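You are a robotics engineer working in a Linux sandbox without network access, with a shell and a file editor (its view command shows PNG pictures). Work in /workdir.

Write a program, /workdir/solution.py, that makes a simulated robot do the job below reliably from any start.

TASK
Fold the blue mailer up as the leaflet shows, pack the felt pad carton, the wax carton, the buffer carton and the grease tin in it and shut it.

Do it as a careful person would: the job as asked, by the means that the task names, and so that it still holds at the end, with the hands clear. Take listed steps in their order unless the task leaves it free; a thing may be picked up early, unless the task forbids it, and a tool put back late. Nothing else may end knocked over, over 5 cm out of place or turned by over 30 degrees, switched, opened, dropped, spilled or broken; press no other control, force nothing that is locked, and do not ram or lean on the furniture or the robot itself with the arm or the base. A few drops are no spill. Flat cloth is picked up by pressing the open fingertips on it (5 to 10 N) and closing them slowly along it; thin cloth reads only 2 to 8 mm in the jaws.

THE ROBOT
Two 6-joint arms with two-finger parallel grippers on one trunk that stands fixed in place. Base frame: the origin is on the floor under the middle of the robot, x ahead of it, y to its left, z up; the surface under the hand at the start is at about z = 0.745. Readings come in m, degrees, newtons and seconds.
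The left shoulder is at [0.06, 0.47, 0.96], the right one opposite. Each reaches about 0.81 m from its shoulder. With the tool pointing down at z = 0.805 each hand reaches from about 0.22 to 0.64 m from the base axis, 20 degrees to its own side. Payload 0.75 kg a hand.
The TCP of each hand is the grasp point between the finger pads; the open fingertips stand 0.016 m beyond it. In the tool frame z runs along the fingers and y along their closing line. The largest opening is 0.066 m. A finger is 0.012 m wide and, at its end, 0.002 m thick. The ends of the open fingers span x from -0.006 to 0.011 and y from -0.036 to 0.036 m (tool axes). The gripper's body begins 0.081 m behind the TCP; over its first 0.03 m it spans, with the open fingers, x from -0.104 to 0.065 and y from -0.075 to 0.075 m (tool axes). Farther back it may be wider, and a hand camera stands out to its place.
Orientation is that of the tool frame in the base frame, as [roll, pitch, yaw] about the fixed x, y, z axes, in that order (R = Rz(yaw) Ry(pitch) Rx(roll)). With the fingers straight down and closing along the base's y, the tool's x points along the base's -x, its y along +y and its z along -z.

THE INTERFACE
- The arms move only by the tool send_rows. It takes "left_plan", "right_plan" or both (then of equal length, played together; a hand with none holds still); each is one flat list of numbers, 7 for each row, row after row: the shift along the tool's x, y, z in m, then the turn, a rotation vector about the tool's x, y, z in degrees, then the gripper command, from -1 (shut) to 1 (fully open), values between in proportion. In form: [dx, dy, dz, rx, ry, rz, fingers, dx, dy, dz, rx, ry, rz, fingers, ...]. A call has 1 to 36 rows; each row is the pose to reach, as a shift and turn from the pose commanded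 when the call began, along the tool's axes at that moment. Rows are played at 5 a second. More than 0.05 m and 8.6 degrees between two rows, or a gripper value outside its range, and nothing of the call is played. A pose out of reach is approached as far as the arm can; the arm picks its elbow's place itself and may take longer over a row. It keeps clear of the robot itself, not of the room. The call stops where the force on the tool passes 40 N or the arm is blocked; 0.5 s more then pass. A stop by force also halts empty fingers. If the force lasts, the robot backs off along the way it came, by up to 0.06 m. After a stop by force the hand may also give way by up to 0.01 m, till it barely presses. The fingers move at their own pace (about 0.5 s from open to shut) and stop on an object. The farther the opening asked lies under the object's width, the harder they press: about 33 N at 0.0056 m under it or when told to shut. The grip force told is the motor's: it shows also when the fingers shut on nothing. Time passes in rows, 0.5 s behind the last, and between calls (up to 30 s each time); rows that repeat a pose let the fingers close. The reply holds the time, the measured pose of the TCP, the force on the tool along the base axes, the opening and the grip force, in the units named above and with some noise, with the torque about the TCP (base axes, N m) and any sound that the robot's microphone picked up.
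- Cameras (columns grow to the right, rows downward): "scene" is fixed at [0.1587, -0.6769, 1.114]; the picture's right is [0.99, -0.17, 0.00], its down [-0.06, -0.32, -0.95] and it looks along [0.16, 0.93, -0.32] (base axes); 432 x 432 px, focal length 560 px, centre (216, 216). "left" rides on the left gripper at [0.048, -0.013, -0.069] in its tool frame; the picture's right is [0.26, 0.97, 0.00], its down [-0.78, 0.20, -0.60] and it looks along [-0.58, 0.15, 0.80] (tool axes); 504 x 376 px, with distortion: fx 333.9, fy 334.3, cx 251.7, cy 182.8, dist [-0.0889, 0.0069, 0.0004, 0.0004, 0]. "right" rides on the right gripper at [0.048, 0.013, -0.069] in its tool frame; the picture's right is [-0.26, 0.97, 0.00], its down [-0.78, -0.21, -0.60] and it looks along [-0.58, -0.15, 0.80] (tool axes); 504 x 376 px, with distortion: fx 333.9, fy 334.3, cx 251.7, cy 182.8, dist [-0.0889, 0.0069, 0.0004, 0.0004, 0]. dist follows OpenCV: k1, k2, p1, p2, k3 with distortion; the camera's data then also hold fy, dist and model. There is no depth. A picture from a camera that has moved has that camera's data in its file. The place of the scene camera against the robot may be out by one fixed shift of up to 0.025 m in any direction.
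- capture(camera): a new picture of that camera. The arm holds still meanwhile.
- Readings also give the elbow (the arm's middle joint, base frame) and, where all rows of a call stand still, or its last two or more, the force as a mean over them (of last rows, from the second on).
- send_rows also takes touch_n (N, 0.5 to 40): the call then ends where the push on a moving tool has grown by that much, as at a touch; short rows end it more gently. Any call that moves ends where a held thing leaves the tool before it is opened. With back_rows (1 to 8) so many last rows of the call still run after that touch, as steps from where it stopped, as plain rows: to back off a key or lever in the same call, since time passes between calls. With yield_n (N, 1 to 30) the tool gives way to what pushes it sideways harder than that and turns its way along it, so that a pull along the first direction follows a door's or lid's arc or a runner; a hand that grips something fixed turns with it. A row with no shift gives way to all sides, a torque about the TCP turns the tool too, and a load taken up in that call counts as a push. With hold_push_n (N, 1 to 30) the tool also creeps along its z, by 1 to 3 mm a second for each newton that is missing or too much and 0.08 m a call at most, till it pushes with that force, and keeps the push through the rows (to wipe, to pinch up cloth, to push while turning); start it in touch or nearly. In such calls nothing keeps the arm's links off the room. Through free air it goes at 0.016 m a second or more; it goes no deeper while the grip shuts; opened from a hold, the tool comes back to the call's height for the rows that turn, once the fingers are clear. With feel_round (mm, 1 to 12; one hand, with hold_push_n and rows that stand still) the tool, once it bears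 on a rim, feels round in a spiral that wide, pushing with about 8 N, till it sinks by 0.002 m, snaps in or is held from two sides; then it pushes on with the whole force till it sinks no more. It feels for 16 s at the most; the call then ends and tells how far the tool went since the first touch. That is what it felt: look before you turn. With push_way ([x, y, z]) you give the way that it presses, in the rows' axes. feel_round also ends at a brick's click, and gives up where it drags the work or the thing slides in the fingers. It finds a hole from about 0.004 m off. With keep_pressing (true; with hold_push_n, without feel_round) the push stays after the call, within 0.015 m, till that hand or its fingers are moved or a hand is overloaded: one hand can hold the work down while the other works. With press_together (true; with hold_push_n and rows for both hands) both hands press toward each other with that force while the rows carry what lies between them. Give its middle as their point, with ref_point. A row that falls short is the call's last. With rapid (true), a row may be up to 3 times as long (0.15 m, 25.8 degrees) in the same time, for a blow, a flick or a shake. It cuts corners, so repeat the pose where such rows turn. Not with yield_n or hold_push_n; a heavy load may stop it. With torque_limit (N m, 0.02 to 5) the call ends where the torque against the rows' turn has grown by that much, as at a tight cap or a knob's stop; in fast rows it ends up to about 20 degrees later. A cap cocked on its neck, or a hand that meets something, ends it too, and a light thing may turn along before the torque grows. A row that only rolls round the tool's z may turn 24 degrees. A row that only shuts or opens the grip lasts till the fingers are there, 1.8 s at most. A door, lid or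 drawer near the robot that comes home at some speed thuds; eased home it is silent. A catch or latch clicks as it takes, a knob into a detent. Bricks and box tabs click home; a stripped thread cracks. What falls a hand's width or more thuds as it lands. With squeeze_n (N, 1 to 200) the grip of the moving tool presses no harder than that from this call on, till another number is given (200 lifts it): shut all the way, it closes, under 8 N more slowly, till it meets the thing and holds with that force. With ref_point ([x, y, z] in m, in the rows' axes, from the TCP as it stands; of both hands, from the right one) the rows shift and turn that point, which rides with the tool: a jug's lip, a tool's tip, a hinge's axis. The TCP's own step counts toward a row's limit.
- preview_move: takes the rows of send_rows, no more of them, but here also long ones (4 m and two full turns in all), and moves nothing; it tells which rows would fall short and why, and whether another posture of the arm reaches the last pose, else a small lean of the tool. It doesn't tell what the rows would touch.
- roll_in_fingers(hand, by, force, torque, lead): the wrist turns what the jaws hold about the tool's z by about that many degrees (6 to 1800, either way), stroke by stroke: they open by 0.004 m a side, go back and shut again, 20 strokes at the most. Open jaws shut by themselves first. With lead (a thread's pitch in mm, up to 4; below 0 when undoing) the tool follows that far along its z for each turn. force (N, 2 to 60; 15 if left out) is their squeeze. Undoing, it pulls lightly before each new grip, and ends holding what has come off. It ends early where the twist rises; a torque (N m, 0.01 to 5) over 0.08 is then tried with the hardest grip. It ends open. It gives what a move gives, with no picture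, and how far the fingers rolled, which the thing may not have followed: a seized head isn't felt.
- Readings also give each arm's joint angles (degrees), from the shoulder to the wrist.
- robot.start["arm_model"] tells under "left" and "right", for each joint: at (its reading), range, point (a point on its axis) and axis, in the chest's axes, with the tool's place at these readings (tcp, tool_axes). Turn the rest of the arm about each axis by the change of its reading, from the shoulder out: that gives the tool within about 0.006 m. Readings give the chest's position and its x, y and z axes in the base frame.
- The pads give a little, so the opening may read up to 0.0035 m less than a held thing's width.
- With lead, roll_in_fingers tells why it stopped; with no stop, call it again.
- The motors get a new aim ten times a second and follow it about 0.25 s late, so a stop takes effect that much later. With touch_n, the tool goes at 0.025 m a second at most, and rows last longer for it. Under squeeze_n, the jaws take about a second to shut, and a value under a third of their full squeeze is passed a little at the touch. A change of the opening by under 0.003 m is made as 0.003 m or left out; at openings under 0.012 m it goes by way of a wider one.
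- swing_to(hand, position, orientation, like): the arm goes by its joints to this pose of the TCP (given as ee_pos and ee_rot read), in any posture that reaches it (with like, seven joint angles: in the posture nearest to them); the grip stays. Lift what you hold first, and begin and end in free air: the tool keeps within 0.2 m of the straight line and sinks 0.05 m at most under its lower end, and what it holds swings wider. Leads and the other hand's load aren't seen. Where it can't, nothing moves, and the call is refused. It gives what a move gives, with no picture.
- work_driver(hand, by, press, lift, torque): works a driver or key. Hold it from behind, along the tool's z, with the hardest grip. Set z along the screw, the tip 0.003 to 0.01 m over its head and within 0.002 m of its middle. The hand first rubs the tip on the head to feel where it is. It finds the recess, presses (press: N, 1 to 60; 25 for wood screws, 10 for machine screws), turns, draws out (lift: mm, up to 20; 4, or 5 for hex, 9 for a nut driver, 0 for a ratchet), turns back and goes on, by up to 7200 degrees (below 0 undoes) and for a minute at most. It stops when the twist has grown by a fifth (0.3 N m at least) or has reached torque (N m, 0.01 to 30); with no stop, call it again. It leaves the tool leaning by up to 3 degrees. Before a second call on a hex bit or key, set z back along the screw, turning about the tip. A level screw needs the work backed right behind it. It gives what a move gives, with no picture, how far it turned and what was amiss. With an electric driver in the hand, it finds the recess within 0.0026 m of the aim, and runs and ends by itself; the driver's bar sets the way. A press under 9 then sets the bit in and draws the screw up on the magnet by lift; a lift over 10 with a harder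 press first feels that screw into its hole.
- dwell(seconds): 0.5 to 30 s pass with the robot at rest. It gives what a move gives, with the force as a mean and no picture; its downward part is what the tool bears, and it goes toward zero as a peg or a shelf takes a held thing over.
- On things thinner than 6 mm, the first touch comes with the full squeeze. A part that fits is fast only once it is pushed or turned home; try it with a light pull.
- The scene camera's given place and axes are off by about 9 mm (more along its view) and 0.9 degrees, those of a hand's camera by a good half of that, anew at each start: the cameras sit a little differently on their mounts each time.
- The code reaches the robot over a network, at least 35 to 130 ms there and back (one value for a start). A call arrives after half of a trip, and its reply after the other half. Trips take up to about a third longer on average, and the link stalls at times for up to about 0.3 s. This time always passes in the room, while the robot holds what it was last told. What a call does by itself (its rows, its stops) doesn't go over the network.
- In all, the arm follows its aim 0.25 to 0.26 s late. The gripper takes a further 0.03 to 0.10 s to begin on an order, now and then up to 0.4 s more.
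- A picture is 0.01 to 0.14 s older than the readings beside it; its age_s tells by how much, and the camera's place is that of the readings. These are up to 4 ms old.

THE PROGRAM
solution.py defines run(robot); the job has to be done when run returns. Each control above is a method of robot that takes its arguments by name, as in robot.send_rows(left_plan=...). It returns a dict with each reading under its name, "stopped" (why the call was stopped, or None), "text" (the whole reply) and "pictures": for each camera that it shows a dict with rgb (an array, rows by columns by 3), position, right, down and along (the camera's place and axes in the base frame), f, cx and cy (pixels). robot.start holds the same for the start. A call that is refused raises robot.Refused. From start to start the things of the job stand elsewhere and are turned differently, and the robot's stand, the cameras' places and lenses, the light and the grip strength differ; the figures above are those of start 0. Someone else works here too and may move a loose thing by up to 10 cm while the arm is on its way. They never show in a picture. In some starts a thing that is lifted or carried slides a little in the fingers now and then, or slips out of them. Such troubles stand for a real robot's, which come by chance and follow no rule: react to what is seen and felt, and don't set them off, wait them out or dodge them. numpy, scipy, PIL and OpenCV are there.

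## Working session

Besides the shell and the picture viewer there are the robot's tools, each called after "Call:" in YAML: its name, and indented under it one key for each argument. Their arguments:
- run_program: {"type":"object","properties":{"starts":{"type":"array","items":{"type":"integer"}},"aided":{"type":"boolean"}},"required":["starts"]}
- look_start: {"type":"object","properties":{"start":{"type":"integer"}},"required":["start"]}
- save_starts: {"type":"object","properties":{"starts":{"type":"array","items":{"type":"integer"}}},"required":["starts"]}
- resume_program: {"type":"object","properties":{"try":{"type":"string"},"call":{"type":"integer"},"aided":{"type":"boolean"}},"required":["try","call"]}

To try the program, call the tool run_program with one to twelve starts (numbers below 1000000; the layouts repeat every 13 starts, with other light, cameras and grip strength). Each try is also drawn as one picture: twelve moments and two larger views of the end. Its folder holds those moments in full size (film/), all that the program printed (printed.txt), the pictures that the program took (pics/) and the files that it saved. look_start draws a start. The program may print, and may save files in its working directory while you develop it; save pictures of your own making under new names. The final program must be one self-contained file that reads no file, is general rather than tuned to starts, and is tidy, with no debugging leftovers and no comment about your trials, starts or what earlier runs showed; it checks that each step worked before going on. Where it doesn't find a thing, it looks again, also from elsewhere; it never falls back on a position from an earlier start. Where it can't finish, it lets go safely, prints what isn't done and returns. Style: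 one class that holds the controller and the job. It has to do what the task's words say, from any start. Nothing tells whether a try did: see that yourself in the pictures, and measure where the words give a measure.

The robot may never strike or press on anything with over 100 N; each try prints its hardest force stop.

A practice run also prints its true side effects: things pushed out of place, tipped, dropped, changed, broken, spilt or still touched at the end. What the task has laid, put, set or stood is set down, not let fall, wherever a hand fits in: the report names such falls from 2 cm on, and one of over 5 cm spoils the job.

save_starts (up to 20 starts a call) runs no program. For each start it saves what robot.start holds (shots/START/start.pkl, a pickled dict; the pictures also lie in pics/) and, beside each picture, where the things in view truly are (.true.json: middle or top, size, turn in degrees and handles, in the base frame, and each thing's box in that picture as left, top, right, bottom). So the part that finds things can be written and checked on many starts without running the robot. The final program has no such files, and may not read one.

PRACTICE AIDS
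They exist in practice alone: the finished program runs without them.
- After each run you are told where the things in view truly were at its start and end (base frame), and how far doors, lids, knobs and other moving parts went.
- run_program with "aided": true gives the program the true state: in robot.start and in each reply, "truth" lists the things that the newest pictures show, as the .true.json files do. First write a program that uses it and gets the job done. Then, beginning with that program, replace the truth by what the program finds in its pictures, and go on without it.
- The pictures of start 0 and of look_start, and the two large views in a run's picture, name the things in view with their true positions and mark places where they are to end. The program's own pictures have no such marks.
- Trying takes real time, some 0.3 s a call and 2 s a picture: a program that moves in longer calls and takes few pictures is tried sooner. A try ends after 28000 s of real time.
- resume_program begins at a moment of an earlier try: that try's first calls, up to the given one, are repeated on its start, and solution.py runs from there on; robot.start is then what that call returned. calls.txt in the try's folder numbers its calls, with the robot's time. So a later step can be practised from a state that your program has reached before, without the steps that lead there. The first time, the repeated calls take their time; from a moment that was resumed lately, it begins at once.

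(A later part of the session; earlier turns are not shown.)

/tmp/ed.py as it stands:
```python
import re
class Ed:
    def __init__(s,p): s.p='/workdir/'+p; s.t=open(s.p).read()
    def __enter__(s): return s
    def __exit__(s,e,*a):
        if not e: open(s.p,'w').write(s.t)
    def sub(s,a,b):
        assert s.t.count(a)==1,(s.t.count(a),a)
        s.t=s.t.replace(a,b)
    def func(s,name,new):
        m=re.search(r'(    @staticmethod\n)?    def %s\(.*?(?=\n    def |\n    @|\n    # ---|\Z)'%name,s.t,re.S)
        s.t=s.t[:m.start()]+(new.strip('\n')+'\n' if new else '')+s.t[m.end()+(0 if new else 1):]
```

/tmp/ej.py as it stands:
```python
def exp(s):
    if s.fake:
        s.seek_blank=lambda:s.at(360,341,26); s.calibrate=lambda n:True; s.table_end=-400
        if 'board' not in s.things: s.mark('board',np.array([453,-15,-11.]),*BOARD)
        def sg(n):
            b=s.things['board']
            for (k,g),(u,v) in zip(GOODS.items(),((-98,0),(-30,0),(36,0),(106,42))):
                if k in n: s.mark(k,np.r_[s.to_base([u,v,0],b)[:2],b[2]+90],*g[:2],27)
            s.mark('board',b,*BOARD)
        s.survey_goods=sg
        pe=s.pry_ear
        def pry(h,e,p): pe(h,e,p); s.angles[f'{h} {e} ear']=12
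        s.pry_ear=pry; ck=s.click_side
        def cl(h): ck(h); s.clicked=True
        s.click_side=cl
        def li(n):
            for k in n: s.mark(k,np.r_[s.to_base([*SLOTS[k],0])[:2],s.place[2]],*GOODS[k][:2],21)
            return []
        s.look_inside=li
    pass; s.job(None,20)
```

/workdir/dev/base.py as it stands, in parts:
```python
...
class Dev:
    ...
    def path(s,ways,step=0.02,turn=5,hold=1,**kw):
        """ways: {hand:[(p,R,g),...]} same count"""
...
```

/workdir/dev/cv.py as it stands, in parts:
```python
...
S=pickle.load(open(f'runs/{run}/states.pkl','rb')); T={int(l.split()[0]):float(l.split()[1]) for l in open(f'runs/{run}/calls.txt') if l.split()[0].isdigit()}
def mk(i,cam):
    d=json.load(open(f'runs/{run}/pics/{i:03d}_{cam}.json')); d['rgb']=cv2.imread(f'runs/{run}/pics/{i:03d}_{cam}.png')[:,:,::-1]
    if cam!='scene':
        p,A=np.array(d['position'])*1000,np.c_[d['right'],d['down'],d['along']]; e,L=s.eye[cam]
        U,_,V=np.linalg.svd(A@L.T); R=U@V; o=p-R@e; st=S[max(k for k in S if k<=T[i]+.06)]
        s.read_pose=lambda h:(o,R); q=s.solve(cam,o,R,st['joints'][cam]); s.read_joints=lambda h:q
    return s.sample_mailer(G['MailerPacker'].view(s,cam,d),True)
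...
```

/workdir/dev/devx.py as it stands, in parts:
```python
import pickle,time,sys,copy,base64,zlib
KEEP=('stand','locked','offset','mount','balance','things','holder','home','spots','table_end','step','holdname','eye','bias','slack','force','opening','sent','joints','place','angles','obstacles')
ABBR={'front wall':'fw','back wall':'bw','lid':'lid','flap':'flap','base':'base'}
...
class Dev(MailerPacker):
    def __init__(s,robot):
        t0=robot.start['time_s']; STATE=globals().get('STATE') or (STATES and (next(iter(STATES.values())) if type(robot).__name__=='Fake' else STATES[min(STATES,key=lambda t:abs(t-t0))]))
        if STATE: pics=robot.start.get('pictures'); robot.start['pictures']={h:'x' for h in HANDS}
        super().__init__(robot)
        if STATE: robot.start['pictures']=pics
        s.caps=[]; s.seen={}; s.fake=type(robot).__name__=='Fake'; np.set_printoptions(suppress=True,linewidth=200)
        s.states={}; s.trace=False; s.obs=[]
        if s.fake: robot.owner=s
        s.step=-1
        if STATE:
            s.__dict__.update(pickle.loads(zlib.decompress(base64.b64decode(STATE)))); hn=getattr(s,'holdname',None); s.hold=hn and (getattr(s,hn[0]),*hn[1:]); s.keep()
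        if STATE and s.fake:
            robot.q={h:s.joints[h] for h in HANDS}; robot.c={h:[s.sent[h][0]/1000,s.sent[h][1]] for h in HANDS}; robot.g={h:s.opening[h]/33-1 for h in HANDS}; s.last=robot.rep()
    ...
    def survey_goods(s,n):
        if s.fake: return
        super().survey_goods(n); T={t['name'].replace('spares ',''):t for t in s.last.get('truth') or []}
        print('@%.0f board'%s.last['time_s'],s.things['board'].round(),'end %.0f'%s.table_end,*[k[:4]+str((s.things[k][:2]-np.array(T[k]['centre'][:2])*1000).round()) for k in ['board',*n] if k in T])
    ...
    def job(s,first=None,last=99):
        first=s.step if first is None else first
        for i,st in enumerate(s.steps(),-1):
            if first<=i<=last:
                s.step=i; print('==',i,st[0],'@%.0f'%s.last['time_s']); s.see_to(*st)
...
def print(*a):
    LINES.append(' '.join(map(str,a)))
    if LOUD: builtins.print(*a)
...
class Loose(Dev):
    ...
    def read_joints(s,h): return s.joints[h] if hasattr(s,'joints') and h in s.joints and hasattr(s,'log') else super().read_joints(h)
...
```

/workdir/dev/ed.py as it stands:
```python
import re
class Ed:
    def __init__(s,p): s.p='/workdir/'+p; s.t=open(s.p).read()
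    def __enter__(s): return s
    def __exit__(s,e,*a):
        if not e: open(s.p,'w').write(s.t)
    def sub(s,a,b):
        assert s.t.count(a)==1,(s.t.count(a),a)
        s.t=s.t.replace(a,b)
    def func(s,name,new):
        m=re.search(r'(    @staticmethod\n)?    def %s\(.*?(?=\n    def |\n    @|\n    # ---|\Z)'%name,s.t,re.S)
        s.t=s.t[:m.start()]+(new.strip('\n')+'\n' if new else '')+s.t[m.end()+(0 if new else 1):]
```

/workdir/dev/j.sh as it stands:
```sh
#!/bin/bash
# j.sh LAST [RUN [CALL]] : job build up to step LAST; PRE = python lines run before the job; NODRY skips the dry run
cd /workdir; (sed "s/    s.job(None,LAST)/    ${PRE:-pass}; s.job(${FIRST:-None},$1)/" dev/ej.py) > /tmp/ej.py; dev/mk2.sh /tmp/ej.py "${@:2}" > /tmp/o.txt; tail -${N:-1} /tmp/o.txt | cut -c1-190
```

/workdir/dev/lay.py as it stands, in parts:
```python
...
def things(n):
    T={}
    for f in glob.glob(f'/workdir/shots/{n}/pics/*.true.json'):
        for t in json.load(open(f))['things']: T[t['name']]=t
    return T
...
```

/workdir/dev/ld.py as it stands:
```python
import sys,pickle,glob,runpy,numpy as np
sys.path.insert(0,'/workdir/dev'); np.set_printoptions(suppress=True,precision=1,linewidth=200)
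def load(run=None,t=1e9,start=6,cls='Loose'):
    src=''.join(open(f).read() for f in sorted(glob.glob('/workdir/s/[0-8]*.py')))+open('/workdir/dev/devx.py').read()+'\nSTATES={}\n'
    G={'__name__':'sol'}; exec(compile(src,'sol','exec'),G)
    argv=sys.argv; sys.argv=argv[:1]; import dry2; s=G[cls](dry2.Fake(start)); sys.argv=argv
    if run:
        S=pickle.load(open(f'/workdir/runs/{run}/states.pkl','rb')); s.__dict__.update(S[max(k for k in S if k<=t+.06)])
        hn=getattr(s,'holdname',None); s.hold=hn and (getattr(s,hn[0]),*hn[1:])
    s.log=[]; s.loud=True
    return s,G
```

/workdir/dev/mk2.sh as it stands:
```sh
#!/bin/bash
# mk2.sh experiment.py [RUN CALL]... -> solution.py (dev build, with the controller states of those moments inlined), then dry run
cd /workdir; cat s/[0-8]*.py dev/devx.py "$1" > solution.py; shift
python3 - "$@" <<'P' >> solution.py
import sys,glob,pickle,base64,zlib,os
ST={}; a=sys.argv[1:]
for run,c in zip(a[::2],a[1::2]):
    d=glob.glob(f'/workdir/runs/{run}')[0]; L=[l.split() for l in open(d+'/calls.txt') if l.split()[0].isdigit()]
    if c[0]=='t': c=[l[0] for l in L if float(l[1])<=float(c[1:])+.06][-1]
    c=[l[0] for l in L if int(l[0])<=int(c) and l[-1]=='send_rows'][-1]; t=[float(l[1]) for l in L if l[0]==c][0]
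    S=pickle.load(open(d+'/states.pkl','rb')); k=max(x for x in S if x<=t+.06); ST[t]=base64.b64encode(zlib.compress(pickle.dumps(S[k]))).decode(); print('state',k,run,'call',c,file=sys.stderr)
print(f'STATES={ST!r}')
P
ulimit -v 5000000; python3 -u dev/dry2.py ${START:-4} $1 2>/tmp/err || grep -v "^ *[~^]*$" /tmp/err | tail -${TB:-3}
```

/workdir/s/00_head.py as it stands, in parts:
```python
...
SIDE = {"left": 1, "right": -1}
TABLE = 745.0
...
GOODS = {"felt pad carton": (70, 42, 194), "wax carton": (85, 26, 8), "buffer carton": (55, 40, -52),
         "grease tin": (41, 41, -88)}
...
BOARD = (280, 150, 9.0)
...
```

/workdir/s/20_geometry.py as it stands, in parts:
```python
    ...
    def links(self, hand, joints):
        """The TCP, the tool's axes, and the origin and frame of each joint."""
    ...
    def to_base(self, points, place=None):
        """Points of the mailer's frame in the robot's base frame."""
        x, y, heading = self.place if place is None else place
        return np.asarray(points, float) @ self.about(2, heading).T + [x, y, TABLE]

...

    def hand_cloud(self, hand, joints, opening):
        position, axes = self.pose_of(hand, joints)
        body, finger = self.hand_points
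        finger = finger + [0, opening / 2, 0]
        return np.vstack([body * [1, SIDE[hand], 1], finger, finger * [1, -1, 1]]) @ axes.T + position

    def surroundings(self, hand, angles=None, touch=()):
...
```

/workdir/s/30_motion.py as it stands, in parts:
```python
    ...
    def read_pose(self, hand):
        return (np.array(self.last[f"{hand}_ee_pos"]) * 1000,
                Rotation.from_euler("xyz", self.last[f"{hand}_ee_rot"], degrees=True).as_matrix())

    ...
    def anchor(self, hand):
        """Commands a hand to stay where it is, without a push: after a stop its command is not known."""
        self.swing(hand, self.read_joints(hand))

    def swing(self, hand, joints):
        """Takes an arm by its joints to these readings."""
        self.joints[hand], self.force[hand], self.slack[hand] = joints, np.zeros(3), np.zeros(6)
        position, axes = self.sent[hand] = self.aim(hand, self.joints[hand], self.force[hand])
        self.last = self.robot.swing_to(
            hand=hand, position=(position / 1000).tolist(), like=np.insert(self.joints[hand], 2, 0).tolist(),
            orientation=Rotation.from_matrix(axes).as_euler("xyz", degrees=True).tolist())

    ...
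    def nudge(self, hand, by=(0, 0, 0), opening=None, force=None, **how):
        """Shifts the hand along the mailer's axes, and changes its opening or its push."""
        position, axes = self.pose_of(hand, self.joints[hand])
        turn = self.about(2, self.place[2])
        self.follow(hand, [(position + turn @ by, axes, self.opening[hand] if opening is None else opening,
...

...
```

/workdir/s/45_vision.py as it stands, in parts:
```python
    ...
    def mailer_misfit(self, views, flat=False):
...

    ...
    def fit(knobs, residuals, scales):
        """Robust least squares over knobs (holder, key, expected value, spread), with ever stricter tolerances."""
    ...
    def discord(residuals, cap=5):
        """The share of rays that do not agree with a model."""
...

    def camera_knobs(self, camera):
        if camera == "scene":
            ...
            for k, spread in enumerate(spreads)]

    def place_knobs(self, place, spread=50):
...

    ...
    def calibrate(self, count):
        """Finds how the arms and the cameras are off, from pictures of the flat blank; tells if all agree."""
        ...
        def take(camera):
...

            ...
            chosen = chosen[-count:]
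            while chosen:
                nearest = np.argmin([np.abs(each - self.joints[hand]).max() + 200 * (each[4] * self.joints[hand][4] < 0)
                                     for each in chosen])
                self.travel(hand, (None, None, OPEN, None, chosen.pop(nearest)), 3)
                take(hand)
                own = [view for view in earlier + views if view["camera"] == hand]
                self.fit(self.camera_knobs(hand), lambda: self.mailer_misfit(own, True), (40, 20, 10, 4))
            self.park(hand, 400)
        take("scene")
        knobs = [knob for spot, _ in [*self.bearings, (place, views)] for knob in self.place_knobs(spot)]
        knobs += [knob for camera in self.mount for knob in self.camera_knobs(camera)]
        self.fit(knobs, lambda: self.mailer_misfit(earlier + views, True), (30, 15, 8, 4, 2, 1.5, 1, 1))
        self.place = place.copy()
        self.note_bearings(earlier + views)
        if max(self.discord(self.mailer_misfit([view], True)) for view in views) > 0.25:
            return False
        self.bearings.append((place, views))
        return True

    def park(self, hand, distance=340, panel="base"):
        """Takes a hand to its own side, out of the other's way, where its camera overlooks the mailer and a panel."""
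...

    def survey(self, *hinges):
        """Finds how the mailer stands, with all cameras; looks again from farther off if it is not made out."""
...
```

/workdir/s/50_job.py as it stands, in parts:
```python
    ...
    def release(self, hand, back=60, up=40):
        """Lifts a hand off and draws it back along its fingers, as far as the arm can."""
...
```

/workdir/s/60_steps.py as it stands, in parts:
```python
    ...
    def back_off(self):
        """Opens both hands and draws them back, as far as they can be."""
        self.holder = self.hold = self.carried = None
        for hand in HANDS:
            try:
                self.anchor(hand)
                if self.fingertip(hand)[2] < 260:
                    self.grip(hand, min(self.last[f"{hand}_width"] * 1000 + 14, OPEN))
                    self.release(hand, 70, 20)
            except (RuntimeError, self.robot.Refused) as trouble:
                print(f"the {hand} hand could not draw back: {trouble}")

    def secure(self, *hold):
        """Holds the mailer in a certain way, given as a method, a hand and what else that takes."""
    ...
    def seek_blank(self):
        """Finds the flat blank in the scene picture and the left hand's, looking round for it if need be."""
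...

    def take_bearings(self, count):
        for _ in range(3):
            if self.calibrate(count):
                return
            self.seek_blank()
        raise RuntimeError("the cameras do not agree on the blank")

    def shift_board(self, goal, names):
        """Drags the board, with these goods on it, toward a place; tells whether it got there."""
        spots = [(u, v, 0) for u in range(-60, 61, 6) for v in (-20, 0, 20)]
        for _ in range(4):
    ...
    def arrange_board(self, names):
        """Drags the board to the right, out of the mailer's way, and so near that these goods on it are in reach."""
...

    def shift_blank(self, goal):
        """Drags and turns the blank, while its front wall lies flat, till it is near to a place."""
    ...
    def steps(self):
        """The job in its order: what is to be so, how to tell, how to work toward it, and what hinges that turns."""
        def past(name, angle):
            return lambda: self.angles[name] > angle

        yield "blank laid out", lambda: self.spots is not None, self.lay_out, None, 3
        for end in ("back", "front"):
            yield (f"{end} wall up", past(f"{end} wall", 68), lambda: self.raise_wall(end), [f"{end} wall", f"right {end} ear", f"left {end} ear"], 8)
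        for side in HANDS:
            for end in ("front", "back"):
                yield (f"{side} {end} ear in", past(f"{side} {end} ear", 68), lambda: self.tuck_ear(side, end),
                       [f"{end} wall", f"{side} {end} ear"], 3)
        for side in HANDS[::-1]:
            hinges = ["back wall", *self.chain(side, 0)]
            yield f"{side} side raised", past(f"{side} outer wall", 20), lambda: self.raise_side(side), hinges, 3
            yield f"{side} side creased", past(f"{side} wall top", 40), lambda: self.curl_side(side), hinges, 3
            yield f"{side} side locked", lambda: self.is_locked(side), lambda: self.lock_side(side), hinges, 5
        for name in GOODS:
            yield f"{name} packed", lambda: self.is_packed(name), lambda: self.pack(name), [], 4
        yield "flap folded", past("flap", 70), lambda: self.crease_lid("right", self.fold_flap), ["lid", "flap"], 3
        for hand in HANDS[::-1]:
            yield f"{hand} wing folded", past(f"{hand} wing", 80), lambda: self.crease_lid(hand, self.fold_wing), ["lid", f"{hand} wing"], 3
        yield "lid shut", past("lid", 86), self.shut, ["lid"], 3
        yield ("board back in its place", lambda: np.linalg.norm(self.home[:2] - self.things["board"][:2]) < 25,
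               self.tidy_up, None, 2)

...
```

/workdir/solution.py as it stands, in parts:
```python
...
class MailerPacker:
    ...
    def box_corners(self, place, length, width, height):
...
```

View /tmp/a.png

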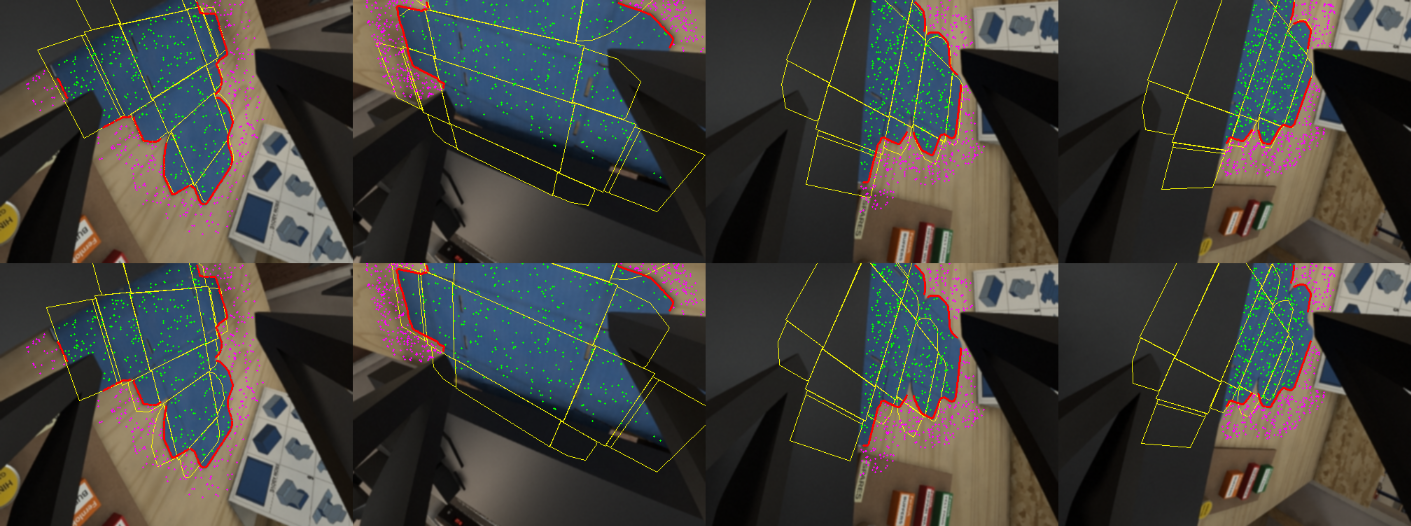

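```bash
cd /workdir && cat > /tmp/t.py <<'P'
exec(open('/workdir/dev/cv.py').read())
print(open(f'runs/{run}/calls.txt').read().split('\n')[28:50])
for t in sorted(S):
    if 50<t<88: print(t,S[t]['joints']['right'].round(),S[t]['offset']['right'].round(1))
V=[mk(i,'right') for i in (31,36,40,47)]
D=lambda:[round(s.discord(s.mailer_misfit([v],True)),2) for v in V]
print(D())
for n in (1,2,3,4):
  for h in (s.offset,s.mount,s.stand): h['right']=h['right']*0
  for sc in ((40,20,10,4),(30,15,8,4,2,1.5,1,1)):
    s.fit(s.camera_knobs('right'),lambda:s.mailer_misfit(V[:n],True),sc); print(n,D(),s.offset['right'],s.mount['right'],s.stand['right'])
P
python3 /tmp/t.py 117_start9 87.9
```

```text
['29 69.5 s send_rows', '30 69.6 s capture', '31 73.3 s send_rows', '32 76.8 s send_rows', '33 80.2 s send_rows', '34 84.0 s send_rows', '35 84.2 s capture', '36 87.7 s send_rows', '37 87.9 s capture', '38 91.1 s capture', '39 91.3 s capture', '40 92.0 s capture', '41 96.5 s send_rows', '42 101.0 s send_rows', '43 102.4 s send_rows', '44 102.6 s capture', '45 107.2 s send_rows', '46 110.0 s send_rows', '47 110.9 s swing_to', '48 111.2 s capture', '49 112.0 s swing_to', '50 113.3 s send_rows']
52.9 [ 54.   4. 130.  97.  39. -26.] [0. 0. 0. 0. 0. 0.]
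62.5 [  59.   52.   42.   17.   61. -141.] [-3.9  0.7 -0.7 -1.4  3.4  5. ]
69.5 [ 102.   17.  104.  -78.   36. -155.] [-4.5  1.6 -1.4 -0.   2.6  2.1]
84.0 [106.  55.  35. -48.  75. 158.] [-4.2  2.8 -2.4  2.3  1.4  0.2]
87.7 [85. 26. 57.  2. 65. 80.] [-2.3  1.9 -1.4  2.3  0.9  5.2]
[np.float64(0.17), np.float64(0.39), np.float64(0.31), np.float64(0.11)]
1 [np.float64(0.04), np.float64(0.38), np.float64(0.3), np.float64(0.28)] [-1.7  0.2  0.2  1.9  1.2  4.4] [-2.5  0.1 -3.3  0.1 -0.1  0. ] [ 0.2 -0.1  0.1  0.   0.1]
1 [np.float64(0.03), np.float64(0.38), np.float64(0.29), np.float64(0.2)] [-1.6  0.3  0.4  2.4  1.1  4.1] [-3.6  0.8 -3.9  0.  -0.   0. ] [ 0.3 -0.1  0.1  0.1  0.1]
2 [np.float64(0.08), np.float64(0.13), np.float64(0.38), np.float64(0.36)] [-1.1  1.1 -0.2  4.1  0.   1.2] [ 2.  -7.  -2.5  0.4  0.   0.1] [ 1.7  0.7  0.4 -0.1  0.5]
2 [np.float64(0.03), np.float64(0.02), np.float64(0.32), np.float64(0.08)] [-1.   0.5  0.2  2.8  0.6  4.2] [-5.6 -0.8 -5.6  0.1 -0.1 -0.1] [ 0.3 -0.1  0.2  0.3  0. ]
3 [np.float64(0.24), np.float64(0.16), np.float64(0.27), np.float64(0.22)] [-0.7  0.7 -0.1  2.  -0.4  0.8] [-1.8 -5.7  3.6 -0.  -0.2  0. ] [1.1 1.1 0.6 0.3 0.8]
3 [np.float64(0.04), np.float64(0.03), np.float64(0.05), np.float64(0.28)] [-0.6 -0.2  1.1  3.3 -0.5  4. ] [-5.7  4.3 -4.5  0.7  0.1  0.1] [ 1.  -1.1 -0.3  0.2  0. ]
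4 [np.float64(0.27), np.float64(0.17), np.float64(0.28), np.float64(0.22)] [-0.9  0.5  0.1  1.8 -0.   0.3] [-3.2 -7.4  6.7 -0.1 -0.4 -0.1] [0.6 1.1 0.5 0.4 0.8]
4 [np.float64(0.04), np.float64(0.02), np.float64(0.06), np.float64(0.12)] [-0.9 -0.2  1.4  3.1  0.   4. ] [-6.2  1.8 -1.   0.4 -0.   0.1] [ 1.2 -1.2  0.2  0.5 -0.3]
```

```bash
cd /workdir && cat > /tmp/t.py <<'P'
exec(open('/workdir/dev/cv.py').read())
import time
V=[]
for i,t in ((31,52.9),(36,62.5),(40,69.5),(47,84.0)):
    T[i]=t; V.append(mk(i,'right'))
D=lambda:[round(float(s.discord(s.mailer_misfit([v],True))),2) for v in V]
for sc in ((40,20,10,4),(20,20,10,10,6,6,4,3),(12,12,12,8,8,5,3,2),(25,15,10,10,6,4,3,2)):
  for order in ((0,1,2,3),(3,2,1,0),(1,3,0,2),(2,1,0,3)):
    for h in (s.offset,s.mount,s.stand): h['right']=h['right']*0
    t0=time.time()
    for n in (1,2,3,4):
        W=[V[k] for k in order[:n]]
        s.fit(s.camera_knobs('right'),lambda:s.mailer_misfit(W,True),sc)
    d=D(); s.fit(s.camera_knobs('right'),lambda:s.mailer_misfit(V,True),(30,15,8,4,2,1.5,1,1)); d2=D()
    s.fit(s.camera_knobs('right'),lambda:s.mailer_misfit(V,True),(8,6,4,3,2,1.5,1,1))
    print(sc,d,d2,D(),s.offset['right'],'%.1f'%(time.time()-t0))
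P
python3 /tmp/t.py 117_start9 87.9
```

```text
(40, 20, 10, 4) [0.03, 0.02, 0.03, 0.02] [0.03, 0.02, 0.03, 0.02] [0.03, 0.02, 0.03, 0.02] [-1.  -0.1  0.4  2.5  0.6  4.4] 1.8
(40, 20, 10, 4) [0.03, 0.02, 0.03, 0.02] [0.03, 0.02, 0.03, 0.02] [0.03, 0.02, 0.03, 0.02] [-1.  -0.1  0.4  2.5  0.6  4.4] 1.8
(40, 20, 10, 4) [0.03, 0.02, 0.03, 0.02] [0.03, 0.02, 0.03, 0.02] [0.03, 0.02, 0.03, 0.02] [-1.  -0.1  0.4  2.5  0.6  4.4] 1.7
(40, 20, 10, 4) [0.03, 0.02, 0.03, 0.02] [0.03, 0.02, 0.03, 0.02] [0.03, 0.02, 0.03, 0.02] [-1.  -0.1  0.4  2.5  0.6  4.4] 1.8
(20, 20, 10, 10, 6, 6, 4, 3) [0.03, 0.02, 0.03, 0.02] [0.03, 0.02, 0.03, 0.02] [0.03, 0.02, 0.03, 0.02] [-1.  -0.1  0.4  2.5  0.6  4.4] 2.4
(20, 20, 10, 10, 6, 6, 4, 3) [0.03, 0.02, 0.03, 0.02] [0.03, 0.02, 0.03, 0.02] [0.03, 0.02, 0.03, 0.02] [-1.  -0.1  0.4  2.5  0.6  4.4] 2.4
(20, 20, 10, 10, 6, 6, 4, 3) [0.03, 0.02, 0.03, 0.02] [0.03, 0.02, 0.03, 0.02] [0.03, 0.02, 0.03, 0.02] [-1.  -0.1  0.4  2.5  0.6  4.4] 2.4
(20, 20, 10, 10, 6, 6, 4, 3) [0.03, 0.02, 0.03, 0.02] [0.03, 0.02, 0.03, 0.02] [0.03, 0.02, 0.03, 0.02] [-1.  -0.1  0.4  2.5  0.6  4.4] 2.4
(12, 12, 12, 8, 8, 5, 3, 2) [0.03, 0.02, 0.03, 0.02] [0.03, 0.02, 0.03, 0.02] [0.03, 0.02, 0.03, 0.02] [-1.  -0.1  0.4  2.5  0.6  4.4] 2.5
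(12, 12, 12, 8, 8, 5, 3, 2) [0.04, 0.04, 0.03, 0.02] [0.03, 0.02, 0.03, 0.02] [0.03, 0.02, 0.03, 0.02] [-1.  -0.1  0.4  2.5  0.6  4.4] 2.4
(12, 12, 12, 8, 8, 5, 3, 2) [0.03, 0.02, 0.03, 0.02] [0.03, 0.02, 0.03, 0.02] [0.03, 0.02, 0.03, 0.02] [-1.  -0.1  0.4  2.5  0.6  4.4] 2.4
(12, 12, 12, 8, 8, 5, 3, 2) [0.03, 0.02, 0.03, 0.02] [0.03, 0.02, 0.03, 0.02] [0.03, 0.02, 0.03, 0.02] [-1.  -0.1  0.4  2.5  0.6  4.4] 2.4
(25, 15, 10, 10, 6, 4, 3, 2) [0.03, 0.02, 0.03, 0.02] [0.03, 0.02, 0.03, 0.02] [0.03, 0.02, 0.03, 0.02] [-1.  -0.1  0.4  2.5  0.6  4.4] 2.4
(25, 15, 10, 10, 6, 4, 3, 2) [0.03, 0.02, 0.03, 0.02] [0.03, 0.02, 0.03, 0.02] [0.03, 0.02, 0.03, 0.02] [-1.  -0.1  0.4  2.5  0.6  4.4] 2.4
(25, 15, 10, 10, 6, 4, 3, 2) [0.03, 0.02, 0.03, 0.02] [0.03, 0.02, 0.03, 0.02] [0.03, 0.02, 0.03, 0.02] [-1.  -0.1  0.4  2.5  0.6  4.4] 2.4
(25, 15, 10, 10, 6, 4, 3, 2) [0.03, 0.02, 0.03, 0.02] [0.03, 0.02, 0.03, 0.02] [0.03, 0.02, 0.03, 0.02] [-1.  -0.1  0.4  2.5  0.6  4.4] 2.4
```

```bash
cd /workdir && cat > /tmp/t.py <<'P'
exec(open('/workdir/dev/cv.py').read())
import time,copy
p0=S[52.9]['place']; print(p0)
LT=[t for t in sorted(S) if t<52]; 
cap=[float(l.split()[1]) for l in open(f'runs/{run}/calls.txt') if l.split()[-1]=='capture']; print(cap[:16])
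V=[]
for i,t in zip((6,11,21,27),cap[3:7]): T[i]=t-.05; V.append(mk(i,'left'))
for i,t in ((31,52.9),(36,62.5),(40,69.5),(47,84.0)): T[i]=t; V.append(mk(i,'right'))
V=[mk(3,'scene')]+V+[mk(50,'scene')]
D=lambda:' '.join('%.0f'%(100*s.discord(s.mailer_misfit([v],True))) for v in V)
def go(inc,fin,joint):
    for h in (s.offset,s.mount,s.stand):
        for k in h: h[k]=h[k]*0
    s.place=p0.copy(); t0=time.time()
    for hand in G['HANDS']:
        W=[v for v in V if v['camera']==hand]
        for n in (1,2,3,4): s.fit(s.camera_knobs(hand),lambda:s.mailer_misfit(W[:n],True),inc)
        if joint and hand=='left':
            s.fit(s.place_knobs(s.place)+s.camera_knobs('left')+s.camera_knobs('scene'),lambda:s.mailer_misfit(V[:5],True),(15,8,4,2,1.5)); print(' after left',s.place)
    print(' inc',D())
    for f in fin:
        s.fit(s.place_knobs(s.place)+[k for c in s.mount for k in s.camera_knobs(c)],lambda:s.mailer_misfit(V,True),f); print(' fin',D(),s.place,'%.0fs'%(time.time()-t0))
F=(30,15,8,4,2,1.5,1,1)
go((40,20,10,4),[F,F],0)
go((40,20,10,4),[F],1)
P
python3 /tmp/t.py 117_start9 87.9
```

```text
[271.9 254.3  -9.2]
[0.3, 0.5, 1.2, 6.9, 17.4, 36.2, 45.7, 53.2, 62.6, 69.6, 84.2, 87.9, 91.1, 91.3, 92.0, 102.6]
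 inc 14 4 4 4 4 26 38 27 23 14
 fin 3 3 3 3 3 12 38 31 11 3 [259.7 256.4 -12. ] 5s
 fin 3 3 3 3 3 10 39 31 10 3 [259.8 256.3 -12.1] 8s
 after left [263.2 257.3 -11.3]
 inc 3 3 3 3 3 5 3 3 3 3
 fin 3 3 3 3 3 3 2 3 2 3 [259.7 256.4 -12. ] 5s
```

```bash
cd /workdir && python3 - <<'P'
import sys; sys.path.insert(0,'dev')
from ed import Ed
with Ed('s/45_vision.py') as e:
    e.sub("""            self.park(hand, 400)
        take("scene")
        knobs = [knob for spot, _ in [*self.bearings, (place, views)] for knob in self.place_knobs(spot)]
        knobs += [knob for camera in self.mount for knob in self.camera_knobs(camera)]
        self.fit(knobs, lambda: self.mailer_misfit(earlier + views, True), (30, 15, 8, 4, 2, 1.5, 1, 1))
""","""            self.park(hand, 400)
            take("scene")
            knobs = [knob for spot, _ in [*self.bearings, (place, views)] for knob in self.place_knobs(spot)]
            knobs += [knob for camera in self.mount for knob in self.camera_knobs(camera)]
            self.fit(knobs, lambda: self.mailer_misfit(earlier + views, True), (30, 15, 8, 4, 2, 1.5, 1, 1))
""")
with Ed('s/30_motion.py') as e:
    e.sub("""        self.swing(hand, self.read_joints(hand))
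""","""        try:
            self.swing(hand, self.read_joints(hand))
        except self.robot.Refused:
            self.sent[hand] = self.read_pose(hand)
""")
with Ed('s/60_steps.py') as e:
    e.sub("""                    self.release(hand, 70, 20)
            except""","""                    self.release(hand, 70, 20)
                else:
                    self.nudge(hand, (0, 50 * SIDE[hand], 0))
                self.anchor(hand)
            except""")
    e.func('take_bearings','''    def take_bearings(self, count):
        """Calibrates with so many pictures a hand, and anew from the old values where these do not agree."""
        for _ in range(3):
            known = copy.deepcopy((self.offset, self.stand, self.mount))
            if self.calibrate(count):
                return
            self.offset, self.stand, self.mount = known
            self.seek_blank()
        raise RuntimeError("the cameras do not agree on the blank")
''')
    e.func('lay_out','''    def look_round(self):
        """Gets to know the table: the blank, the leaflet that leans behind it, and the board with the goods."""
        self.seek_blank()
        if not self.bearings:
            self.take_bearings(4)
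        back = self.to_base(self.panel_points["flap"])[:, 0].max() + 25
        self.obstacles["leaflet"] = np.array([(back + 0.4 * z, self.place[1] + aside, TABLE + z)
                                              for aside in range(-260, 261, 20) for z in range(0, 261, 20)])
        self.survey_goods(GOODS)
        self.home = self.things["board"]

    def lay_out(self):
        """Puts the blank where both arms reach it, clear of the board and the leaflet."""
        for _ in range(2):
            self.arrange_board(list(GOODS))
        self.survey()
        y = max(self.box_corners(self.things["board"], *BOARD)[:, 1].max() + 260, 160)
        spots = {"back": np.array([min(self.bearings[0][0][0] + 15, 340), y, 5]), "front": np.array([420, y, -18])}
        self.shift_blank(spots["back"])
        self.take_bearings(7)
        self.spots = spots
''')
    e.sub("""        yield "blank laid out", lambda""","""        yield "blank and goods found", lambda: self.home is not None, self.look_round, None, 3
        yield "blank laid out", lambda""")
with Ed('s/20_geometry.py') as e:
    e.sub("""        return np.vstack([body * [1, SIDE[hand], 1], finger, finger * [1, -1, 1]]) @ axes.T + position
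""","""        elbow, wrist = self.links(hand, joints)[2][2:4]
        forearm = np.linspace(elbow, wrist, 8)[:, None] + 30 * np.vstack([np.eye(3), -np.eye(3)])
        return np.vstack([np.vstack([body * [1, SIDE[hand], 1], finger, finger * [1, -1, 1]]) @ axes.T + position, *forearm])
""")
    e.sub("""    def hand_cloud(self, hand, joints, opening):
""","""    def hand_cloud(self, hand, joints, opening):
        \"\"\"Points, in the base frame, on a hand and its forearm.\"\"\"
""")
with Ed('dev/devx.py') as e:
    e.sub("enumerate(s.steps(),-1)","enumerate(s.steps(),-2)"); e.sub("s.step=-1","s.step=-2"); e.sub("KEEP=('stand',","KEEP=('stand',")
with Ed('dev/ej.py') as e:
    e.sub("s.calibrate=lambda n:True;","s.calibrate=lambda n:s.bearings.append((s.place.copy(),[])) or True;")
P
head -13 s/00_head.py; cat s/10_init.py; grep -n "hand_cloud" s/*.py; (time START=6 N=200 dev/j.sh 20) 2>&1 | cut -c1-150 | grep -v "^park\|^look_from" | head -120
```

```text
"""Folds a roll-end mailer, packs four goods in it and shuts it.

Lengths are in mm, angles in degrees, forces in N. The mailer's frame has u toward the lid, v to the left
and z up from the table. A panel's angle is 0 when it lies flat in its parent's plane and 90 when folded.
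"""
import re

import cv2
import numpy as np
from scipy.sparse.csgraph import dijkstra
from scipy.spatial import cKDTree
from scipy.spatial.distance import cdist
from scipy.spatial.transform import Rotation
    def __init__(self, robot):
        self.robot = robot
        self.last = robot.start
        self.random = np.random.default_rng(0)
        self.offset = {hand: np.zeros(6) for hand in HANDS}
        self.stand = {hand: np.zeros(5) for hand in HANDS}
        self.bearings = []
        self.locked = set()
        self.mount = {camera: np.zeros(6) for camera in (*HANDS, "scene")}
        self.balance = {}
        self.bias = {hand: np.zeros(6) for hand in HANDS}
        self.slack = {hand: np.zeros(6) for hand in HANDS}
        self.force = {hand: np.zeros(3) for hand in HANDS}
        self.opening = {hand: OPEN for hand in HANDS}
        self.sent = {hand: self.read_pose(hand) for hand in HANDS}
        self.joints = {hand: self.read_joints(hand) for hand in HANDS}
        self.place = np.zeros(3)
        self.angles = dict.fromkeys(PANELS, 0.0)
        self.obstacles = {}
        self.carried = None
        self.clicked = False
        self.holder = self.hold = self.home = self.spots = None
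        self.table_end = np.inf
        self.things = {}
        self.eye = {hand: self.view(hand, robot.start["pictures"][hand])["pose"] for hand in HANDS}
        self.outlines = {name: np.array(panel[3], float) for name, panel in PANELS.items()}
        self.panel_points = {name: self.fill(panel[3]) for name, panel in PANELS.items()}
        self.hand_points = self.hand_surface()
        leans = [(x, y) for x in range(-80, 81, 10) for y in range(-80, 81, 10) if np.hypot(x, y) <= 81]
        self.turns = np.array([self.lean(np.degrees(np.arctan2(y, x)), np.hypot(x, y), 0)
                               @ self.about(2, np.degrees(np.arctan2(y, x)) + spin)
                               for x, y in leans for spin in range(0, 360, 15)])

s/20_geometry.py:128:    def hand_cloud(self, hand, joints, opening):
s/20_geometry.py:140:        clouds = {**self.obstacles, other: self.hand_cloud(other, self.read_joints(other), self.opening[other])}
== -2 blank and goods found @0
== -1 blank laid out @0
slide r q5 34 cost 24 gap 22 12 13 40 40 40 40 40 | 53/40/0 53/40/0 53/40/0 53/40/0
slide l q5 61 cost 11 gap 40 24 16 40 40 40 40 40 | -135/40/-0 -135/40/-0 -135/40/-0 -135/40/-0
                                                     ~~~~~~~~^^^^^
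  File "/workdir/solution.py", line 1664, in see_to
    work()
    ~~~~^^
  File "/workdir/solution.py", line 1494, in lay_out
    self.shift_blank(spots["back"])
    ~~~~~~~~~~~~~~~~^^^^^^^^^^^^^^^
  File "/workdir/solution.py", line 1473, in shift_blank
    self.turn_blank(turn)
    ~~~~~~~~~~~~~~~^^^^^^
  File "/workdir/solution.py", line 990, in turn_blank
    hand, start = HANDS[by < 0], np.array([72, 212 * np.sign(by), 0])
                  ~~~~~^^^^^^^^
TypeError: tuple indices must be integers or slices, not numpy.bool

                                                     ~~~~~~~~^^^^^
  File "/work
  File "/workdir/solution.py", line 990, in turn_blank
    hand, start = HANDS[by < 0], np.array([72, 212 * np.sign(by), 0])
TypeError: tuple indices must be integers or slices, not numpy.bool

real	0m1.467s
user	0m1.679s
sys	0m0.161s
```

```bash
cd /workdir && python3 - <<'P'
import sys; sys.path.insert(0,'dev')
from ed import Ed
with Ed('s/50_job.py') as e: e.sub('HANDS[by < 0], np','"left" if by > 0 else "right", np')
with Ed('s/00_head.py') as e: e.sub('import re\n','import copy\nimport re\n')
P
(time START=6 N=200 dev/j.sh 20) 2>&1 | cut -c1-170 | grep -v "^park\|^look_from" | head -120
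```

```text
== -2 blank and goods found @0
== -1 blank laid out @0
slide r q5 34 cost 24 gap 22 12 13 40 40 40 40 40 | 53/40/0 53/40/0 53/40/0 53/40/0
slide l q5 61 cost 11 gap 40 24 16 40 40 40 40 40 | -135/40/-0 -135/40/-0 -135/40/-0 -135/40/-0
turn_blan r q5 27 cost 10 gap 40 28 20 22 22 22 40 | -0/40/-180 -0/40/-180 -16/40/-180 -24/40/-180
== 0 back wall up @0
pin_base r q5 24 cost 7 gap 24 27 19 15 | 45/42/-135 45/42/-135 45/42/-135 45/42/-135
pry_ear l q5 69 cost 1 gap 40 40 40 40 40 40 40 40 40 40 40 | -161/21/-20 -161/21/-20 -161/21/-20 -161/21/-20
pry_ear l q5 69 cost 1 gap 40 40 40 40 40 40 40 40 40 40 40 | -161/21/-20 -161/21/-20 -161/21/-20 -161/21/-20
fold_wall l q5 -57 cost 94 gap 40 32 32 22 17 28 23 22 22 17 11 8 14 16 22 15 8 16 16 32 40 | -90/50/-90 -86/60/-137 -83/50/105 -86/70/-178 lw:b[-59  -3 -52] 29 lbe:b[ 22
== 1 front wall up @0
slide l q5 49 cost 10 gap 31 24 23 40 40 40 40 40 | 0/0/0 0/0/0 0/0/0 0/0/0
turn_blan r q5 37 cost 5 gap 26 22 19 20 21 21 40 | -0/40/-60 -0/40/-60 -17/40/-60 -26/40/-60
pin_base r q5 40 cost 30 gap 27 17 17 6 | 90/30/-90 90/30/-90 90/30/-90 90/30/-90 rfe:b[-39 -67 -73] 8 fw:f 14
pry_ear l q5 55 cost 2 gap 40 35 33 34 35 36 37 38 39 40 40 | -145/12/-35 -145/12/-35 -145/12/-35 -145/12/-35
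pry_ear l q5 55 cost 1 gap 40 35 33 32 33 34 36 37 38 40 40 | -145/12/-35 -145/12/-35 -145/12/-35 -145/12/-35
fold_wall l q5 -69 cost 122 gap 40 32 32 22 17 28 23 21 14 14 15 17 15 15 -1 15 15 15 15 31 40 | -90/50/90 -94/60/137 -97/50/-105 -94/70/178 lw:b[-104  -22  -98] 0 lfe:b[
== 2 left front ear in @0
clamp r q5 24 cost 6 gap 40 25 22 | 90/40/-0 90/40/-0 90/40/-0
fold_ear l q5 -53 cost 8 gap 24 13 22 22 22 22 22 22 22 19 17 15 12 | -68/54/113 -68/54/113 -68/54/113 -101/51/101
== 3 left back ear in @0
fold_ear l q5 87 cost 19 gap 28 14 21 23 21 23 20 21 21 18 12 13 11 | -112/54/52 -112/54/67 -90/60/90 -81/61/96
== 4 right front ear in @0
clamp l q5 50 cost 4 gap 29 14 13 | -90/50/0 -90/50/0 -90/50/0
fold_ear r q5 -23 cost 13 gap 26 17 25 24 25 26 26 24 32 26 16 13 10 | 79/51/101 79/51/101 79/51/161 101/51/169 fw:f 11 rbe:b[ 53  98 -74] 23
== 5 right back ear in @0
fold_ear r q5 -60 cost 42 gap 24 8 26 21 23 19 20 16 16 14 12 13 8 | 101/51/169 90/60/150 90/60/105 81/61/84 rbe:f 10 rw:b[-86 -24 -75] 21
== 6 right side raised @0
lift_side r q5 45 cost 9 gap 26 36 39 40 40 40 40 40 40 | 90/37/90 90/37/90 90/37/90 90/37/90
== 7 right side creased @0
crease_si r q5 43 cost 126 gap 40 34 40 40 9 9 9 9 9 9 2 9 9 9 9 40 | 60/21/-62 42/14/-43 -73/36/76 -45/14/45 rfe:b[-33  19 -78] 3 fw:b[-52  25 -90] 6
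== 8 right side locked @0
clamp_ear l q5 40 cost 6 gap 40 18 17 14 | -17/30/-176 -17/30/-176 -16/33/-177 -15/35/-178
roll_side r q5 62 cost 75 gap 24 28 28 31 18 15 13 12 7 5 3 | 78/56/97 78/56/97 43/28/133 -11/20/-168 fw:f 5 fw:b[ 30 -35 -53] 11
clamp l q5 28 cost 8 gap 33 22 22 | -90/20/-0 -90/20/-0 -90/20/-0
== 9 left side raised @0
clamp r q5 58 cost 3 gap 37 17 17 | 90/40/-0 90/40/-0 90/40/-0
fold_ear l q5 -38 cost 57 gap 40 11 16 13 14 13 13 11 9 9 9 8 7 | -90/50/75 -90/60/90 -90/60/90 -81/61/81 lw:b[ 40  13 -56] 8 lw:f 13
fold_ear l q5 -25 cost 17 gap 35 16 15 13 12 12 12 13 14 16 15 9 12 | -104/41/89 -90/50/105 -90/50/105 -101/51/101 fw:f 11 lbe:f 23
lift_side l q5 51 cost 10 gap 39 23 23 20 25 28 25 34 26 | -134/46/-56 -134/46/-56 -134/46/-56 -121/41/-66
== 10 left side creased @0
crease_si l q5 25 cost 121 gap 40 33 39 34 9 9 9 9 9 7 -0 9 9 9 9 32 | -60/21/62 -42/14/43 73/36/-76 45/14/-45 lfe:b[-33  21 -80] 1 fw:b[ -37   75 -115] 4
== 11 left side locked @0
roll_side l q5 -50 cost 139 gap 21 25 25 17 24 18 12 4 7 5 3 | -66/57/-103 -55/60/-109 -31/36/-144 11/20/168 fw:f 5 lw:b[-121   10  -90] 9
== 12 felt pad carton packed @0
carry r q5 76 cost 26 gap 27 9 37 18 15 8 8 8 15 19 | -114/20/0 -0/20/0 -0/20/0 -0/20/0 liw:f 10 lwt:f 10
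== 13 wax carton packed @0
carry r q5 36 cost 59 gap 33 9 40 31 16 6 6 4 18 25 | 66/20/0 -0/20/0 -0/20/0 -0/20/0 felt pad carton:f 6 fw:f 21
== 14 buffer carton packed @0
carry r q5 93 cost 58 gap 11 3 13 21 12 6 6 4 13 14 | -114/25/0 -0/25/0 -0/25/0 -0/25/0 rw:b[ -39  -34 -161] 4 board:f 10
== 15 grease tin packed @0
carry r q5 76 cost 18 gap 40 12 40 34 17 7 7 5 20 27 | 0/0/-24 0/0/-0 0/0/-0 0/0/-0 wax carton:f 7 riw:f 11
== 16 flap folded @0
clamp l q5 35 cost 6 gap 40 25 25 | -90/20/0 -90/20/0 -90/20/0
clamp_sid l q5 35 cost 3 gap 26 15 | 0/20/-0 0/20/-0
bend r q5 92 cost 90 gap 40 7 7 7 7 7 7 7 7 7 30 40 | 95/20/174 39/33/-125 20/83/-92 23/60/-102 flap:b[ 30   0 -55] 9 left:b[-130  -35  -81] 18
flatten r q5 69 cost 9 gap 36 19 40 40 40 40 39 32 27 24 | 90/30/0 90/30/0 90/30/0 90/30/0
== 17 right wing folded @0
bend r q5 -47 cost 46 gap 40 20 20 20 20 20 20 17 13 13 31 39 | 91/70/178 67/69/178 20/68/179 41/68/179
flatten r q5 -78 cost 2 gap 40 20 40 40 40 40 38 32 26 22 | 80/90/-180 80/90/-180 80/90/-180 80/90/-180
== 18 left wing folded @0
clamp_sid r q5 72 cost 9 gap 26 7 | -0/30/0 -0/30/0 fw:f 9 rw:b[ 80  13 -53] 15
bend l q5 -93 cost 47 gap 40 20 20 20 20 20 20 17 13 13 31 39 | -91/70/-178 -67/69/-178 -20/68/-179 -41/68/-179
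flatten l q5 -88 cost 2 gap 40 17 40 40 40 39 33 28 24 22 | -80/80/180 -80/80/180 -80/80/180 -80/80/180
== 19 lid shut @0
press_rid l q5 65 cost 4 gap 29 11 10 | -90/30/180 -90/30/180 -90/30/180 lbe:f 11 lfe:f 12
shut_lid r q5 71 cost 76 gap 29 12 7 7 15 26 26 26 26 18 28 32 31 | 126/53/129 121/36/144 32/41/-115 90/30/-180 lid:b[ 49  -7 -56] 8 flap:b[ 45  -7 -53] 11
== 20 board back in its place @0
slide l q5 59 cost 9 gap 34 22 18 40 40 40 40 40 | -90/40/180 -90/40/180 -90/40/180 -90/40/180
slide r q5 42 cost 36 gap 40 30 22 40 40 40 40 40 | 99/40/-0 99/40/-0 99/40/-0 99/40/-0
DONE @0
DONE @0
dry ok: robot 1082 s, cpu 29.2 s, max rotvec step 7.9

real	0m29.496s
user	0m44.876s
sys	0m2.138s
```

```bash
cd /workdir && cat s/47_goods.py
```

```text
    def patches(self, view, name, height):
        """For each patch in a picture that has the colour of one of the goods: where it lies, if it stands at that height."""
        length, width, tint = GOODS[name]
        red, green, blue = np.moveaxis(np.log((view["rgb"] + 6) / TABLE_TINT), 2, 0)
        hue = (red - green + 1j * (blue - green)) * np.exp(-1j * np.radians(tint))
        mask = (hue.real > 0.35) & (np.abs(np.angle(hue, True)) < 20) & (view["rgb"].max(2) > 35)
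        count, labels = cv2.connectedComponents(self.grow(mask, 4).astype(np.uint8))
        for label in range(1, count):
            blob = mask & (labels == label)
            if blob.sum() > 150:
                yield self.land(view, self.rays(view, blob), height + GOODS_HEIGHT * (1 if length == width else 0.5))

    def find_goods(self, view, name, height):
        """The place of one of the goods in a picture, if it is seen whole, standing at that height; else None."""
        length, width, _ = GOODS[name]
        for spots in self.patches(view, name, height):
            middle, size, heading = cv2.minAreaRect(spots.astype("f"))
            excess = np.sort(size) - [width, length]
            if excess.min() > (-14 if length == width else -8) and excess.max() < 14:
                return np.array([*middle, heading + 90 * (size[0] < size[1])])
        return None

    def is_unmoved(self, view, name):
        """Whether one of the goods, of which the fingers may hide a part, is still where it was found."""
        (length, width, _), place = GOODS[name], self.things[name]
        for spots in self.patches(view, name, self.footing(place)):
            spots = (spots - place[:2]) @ self.about(2, place[2])[:2, :2]
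            beyond = np.percentile(np.abs(spots) - [length / 2, width / 2], 98, axis=0)
            self.note_patch(len(spots), beyond, np.ptp(spots, axis=0))
            if beyond.max() < 11 and np.ptp(spots, axis=0).min() > 12:
                return True
        return False

    def box_corners(self, place, length, width, height):
        return self.to_base([(u * length / 2, v * width / 2, height) for u, v in ((1, 1), (-1, 1), (-1, -1), (1, -1))], place)

    def find_board(self, view, middle):
        """Searches a top view round a point for the board, a rectangle darker than the table; None if it is not there."""
        position, axes = self.camera_pose(view)
        grid = np.stack(np.meshgrid(*middle[:, None] + np.arange(-250, 251, 2), [TABLE + BOARD[2]]), -1).reshape(-1, 3)
        pixels = cv2.projectPoints((grid - position) @ axes, np.zeros(3), np.zeros(3), view["lens"], view["dist"])[0]
        red, green, blue = np.moveaxis(view["rgb"], 2, 0)
        shade = np.where(self.grow((red > 1.15 * blue + 3) & (red > 45), -2), np.log(green + 6), np.nan)
        top = cv2.remap(shade, pixels.reshape(251, 251, 2).astype("f"), None, cv2.INTER_LINEAR, borderValue=np.nan)
        length, width, best = BOARD[0] // 2, BOARD[1] // 2, (0.35, None)
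        for heading in range(0, 180, 2):
            turn = cv2.getRotationMatrix2D((125, 125), heading, 1)
            rises = np.gradient(cv2.warpAffine(top, turn, top.shape, borderValue=np.nan))
            sides, ends = (cv2.blur(np.nan_to_num(np.clip(rise / 0.06, -1, 1)), size)
                           for rise, size in zip(rises, ((length, 2), (2, width))))
            score = (np.roll(sides, -width // 2, 0) - np.roll(sides, width // 2, 0)
                     + np.roll(ends, -length // 2, 1) - np.roll(ends, length // 2, 1))[70:181, 70:181] / 4
            _, most, _, cell = cv2.minMaxLoc(score)
            if most > best[0]:
                best = (most, np.r_[middle + 2 * (np.array(cell) - 55) @ turn[:, :2], heading])
        return best[1]

    def mark(self, name, place, length, width, height):
        """Notes where a thing stands, and its top as an obstacle."""
        self.things[name] = place
        self.obstacles[name] = self.to_base([(u, v, height) for u in np.linspace(-length / 2, length / 2, length // 12 + 2)
                                             for v in np.linspace(-width / 2, width / 2, width // 12 + 2)], place)

    def footing(self, place):
        """The height at which a thing stands: on the board, in the mailer or on the table."""
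        for under, size in ((self.things["board"], BOARD), (self.place, (123, 200, CARD))):
            if cv2.pointPolygonTest(self.box_corners(under, *size)[:, :2].astype("f"), tuple(place[:2]), False) > 0:
                return size[2]
        return 0.0

    def find_table_end(self, view):
        """Notes how far to the right a picture shows the table to go."""
        colour = np.log((view["rgb"] + 6) / TABLE_TINT)
        wood = self.largest(self.grow(np.abs(colour - colour[..., 1:2]).max(2) < 0.1, -3) & (view["rgb"].max(2) > 60))
        if wood.sum() > 5000:
            self.table_end = min(self.table_end, np.percentile(self.land(view, self.rays(view, wood, 3000), 0)[:, 1], 1))

    def survey_goods(self, names):
        """Finds the board and these goods, looking round for them if they are not where they were."""
        known = [self.things["board"][:2]] if "board" in self.things else []
        missing = {"board", *names}
        for spot in known + [(450, -200), (560, -280), (500, -80), (350, -120), (380, -320), (620, -150)]:
            for _ in range(2):
                view = self.look_from("right", self.lookouts("right", spot, (330, 380), slants=(0, 25)))
                self.find_table_end(view)
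                found = [place[:2] for name in GOODS if (place := self.find_goods(view, name, BOARD[2])) is not None]
                board = self.find_board(view, np.mean(found or [spot], 0))
                if board is not None and "board" in missing and np.linalg.norm(board[:2] - spot) < 50:
                    self.mark("board", board, *BOARD)
                    missing.remove("board")
                if "board" not in missing or (board is None and not found):
                    break
                spot = np.mean(found, 0) if board is None else board[:2]
            for name in sorted(missing) if "board" not in missing else ():
                place = self.find_goods(view, name, BOARD[2])
                place = place if place is None else self.find_goods(view, name, self.footing(place))
                if place is not None:
                    self.mark(name, place, *GOODS[name][:2], self.footing(place) + GOODS_HEIGHT)
                    missing.remove(name)
            if not missing:
                return
        raise RuntimeError(f"not found: {', '.join(sorted(missing))}")
```

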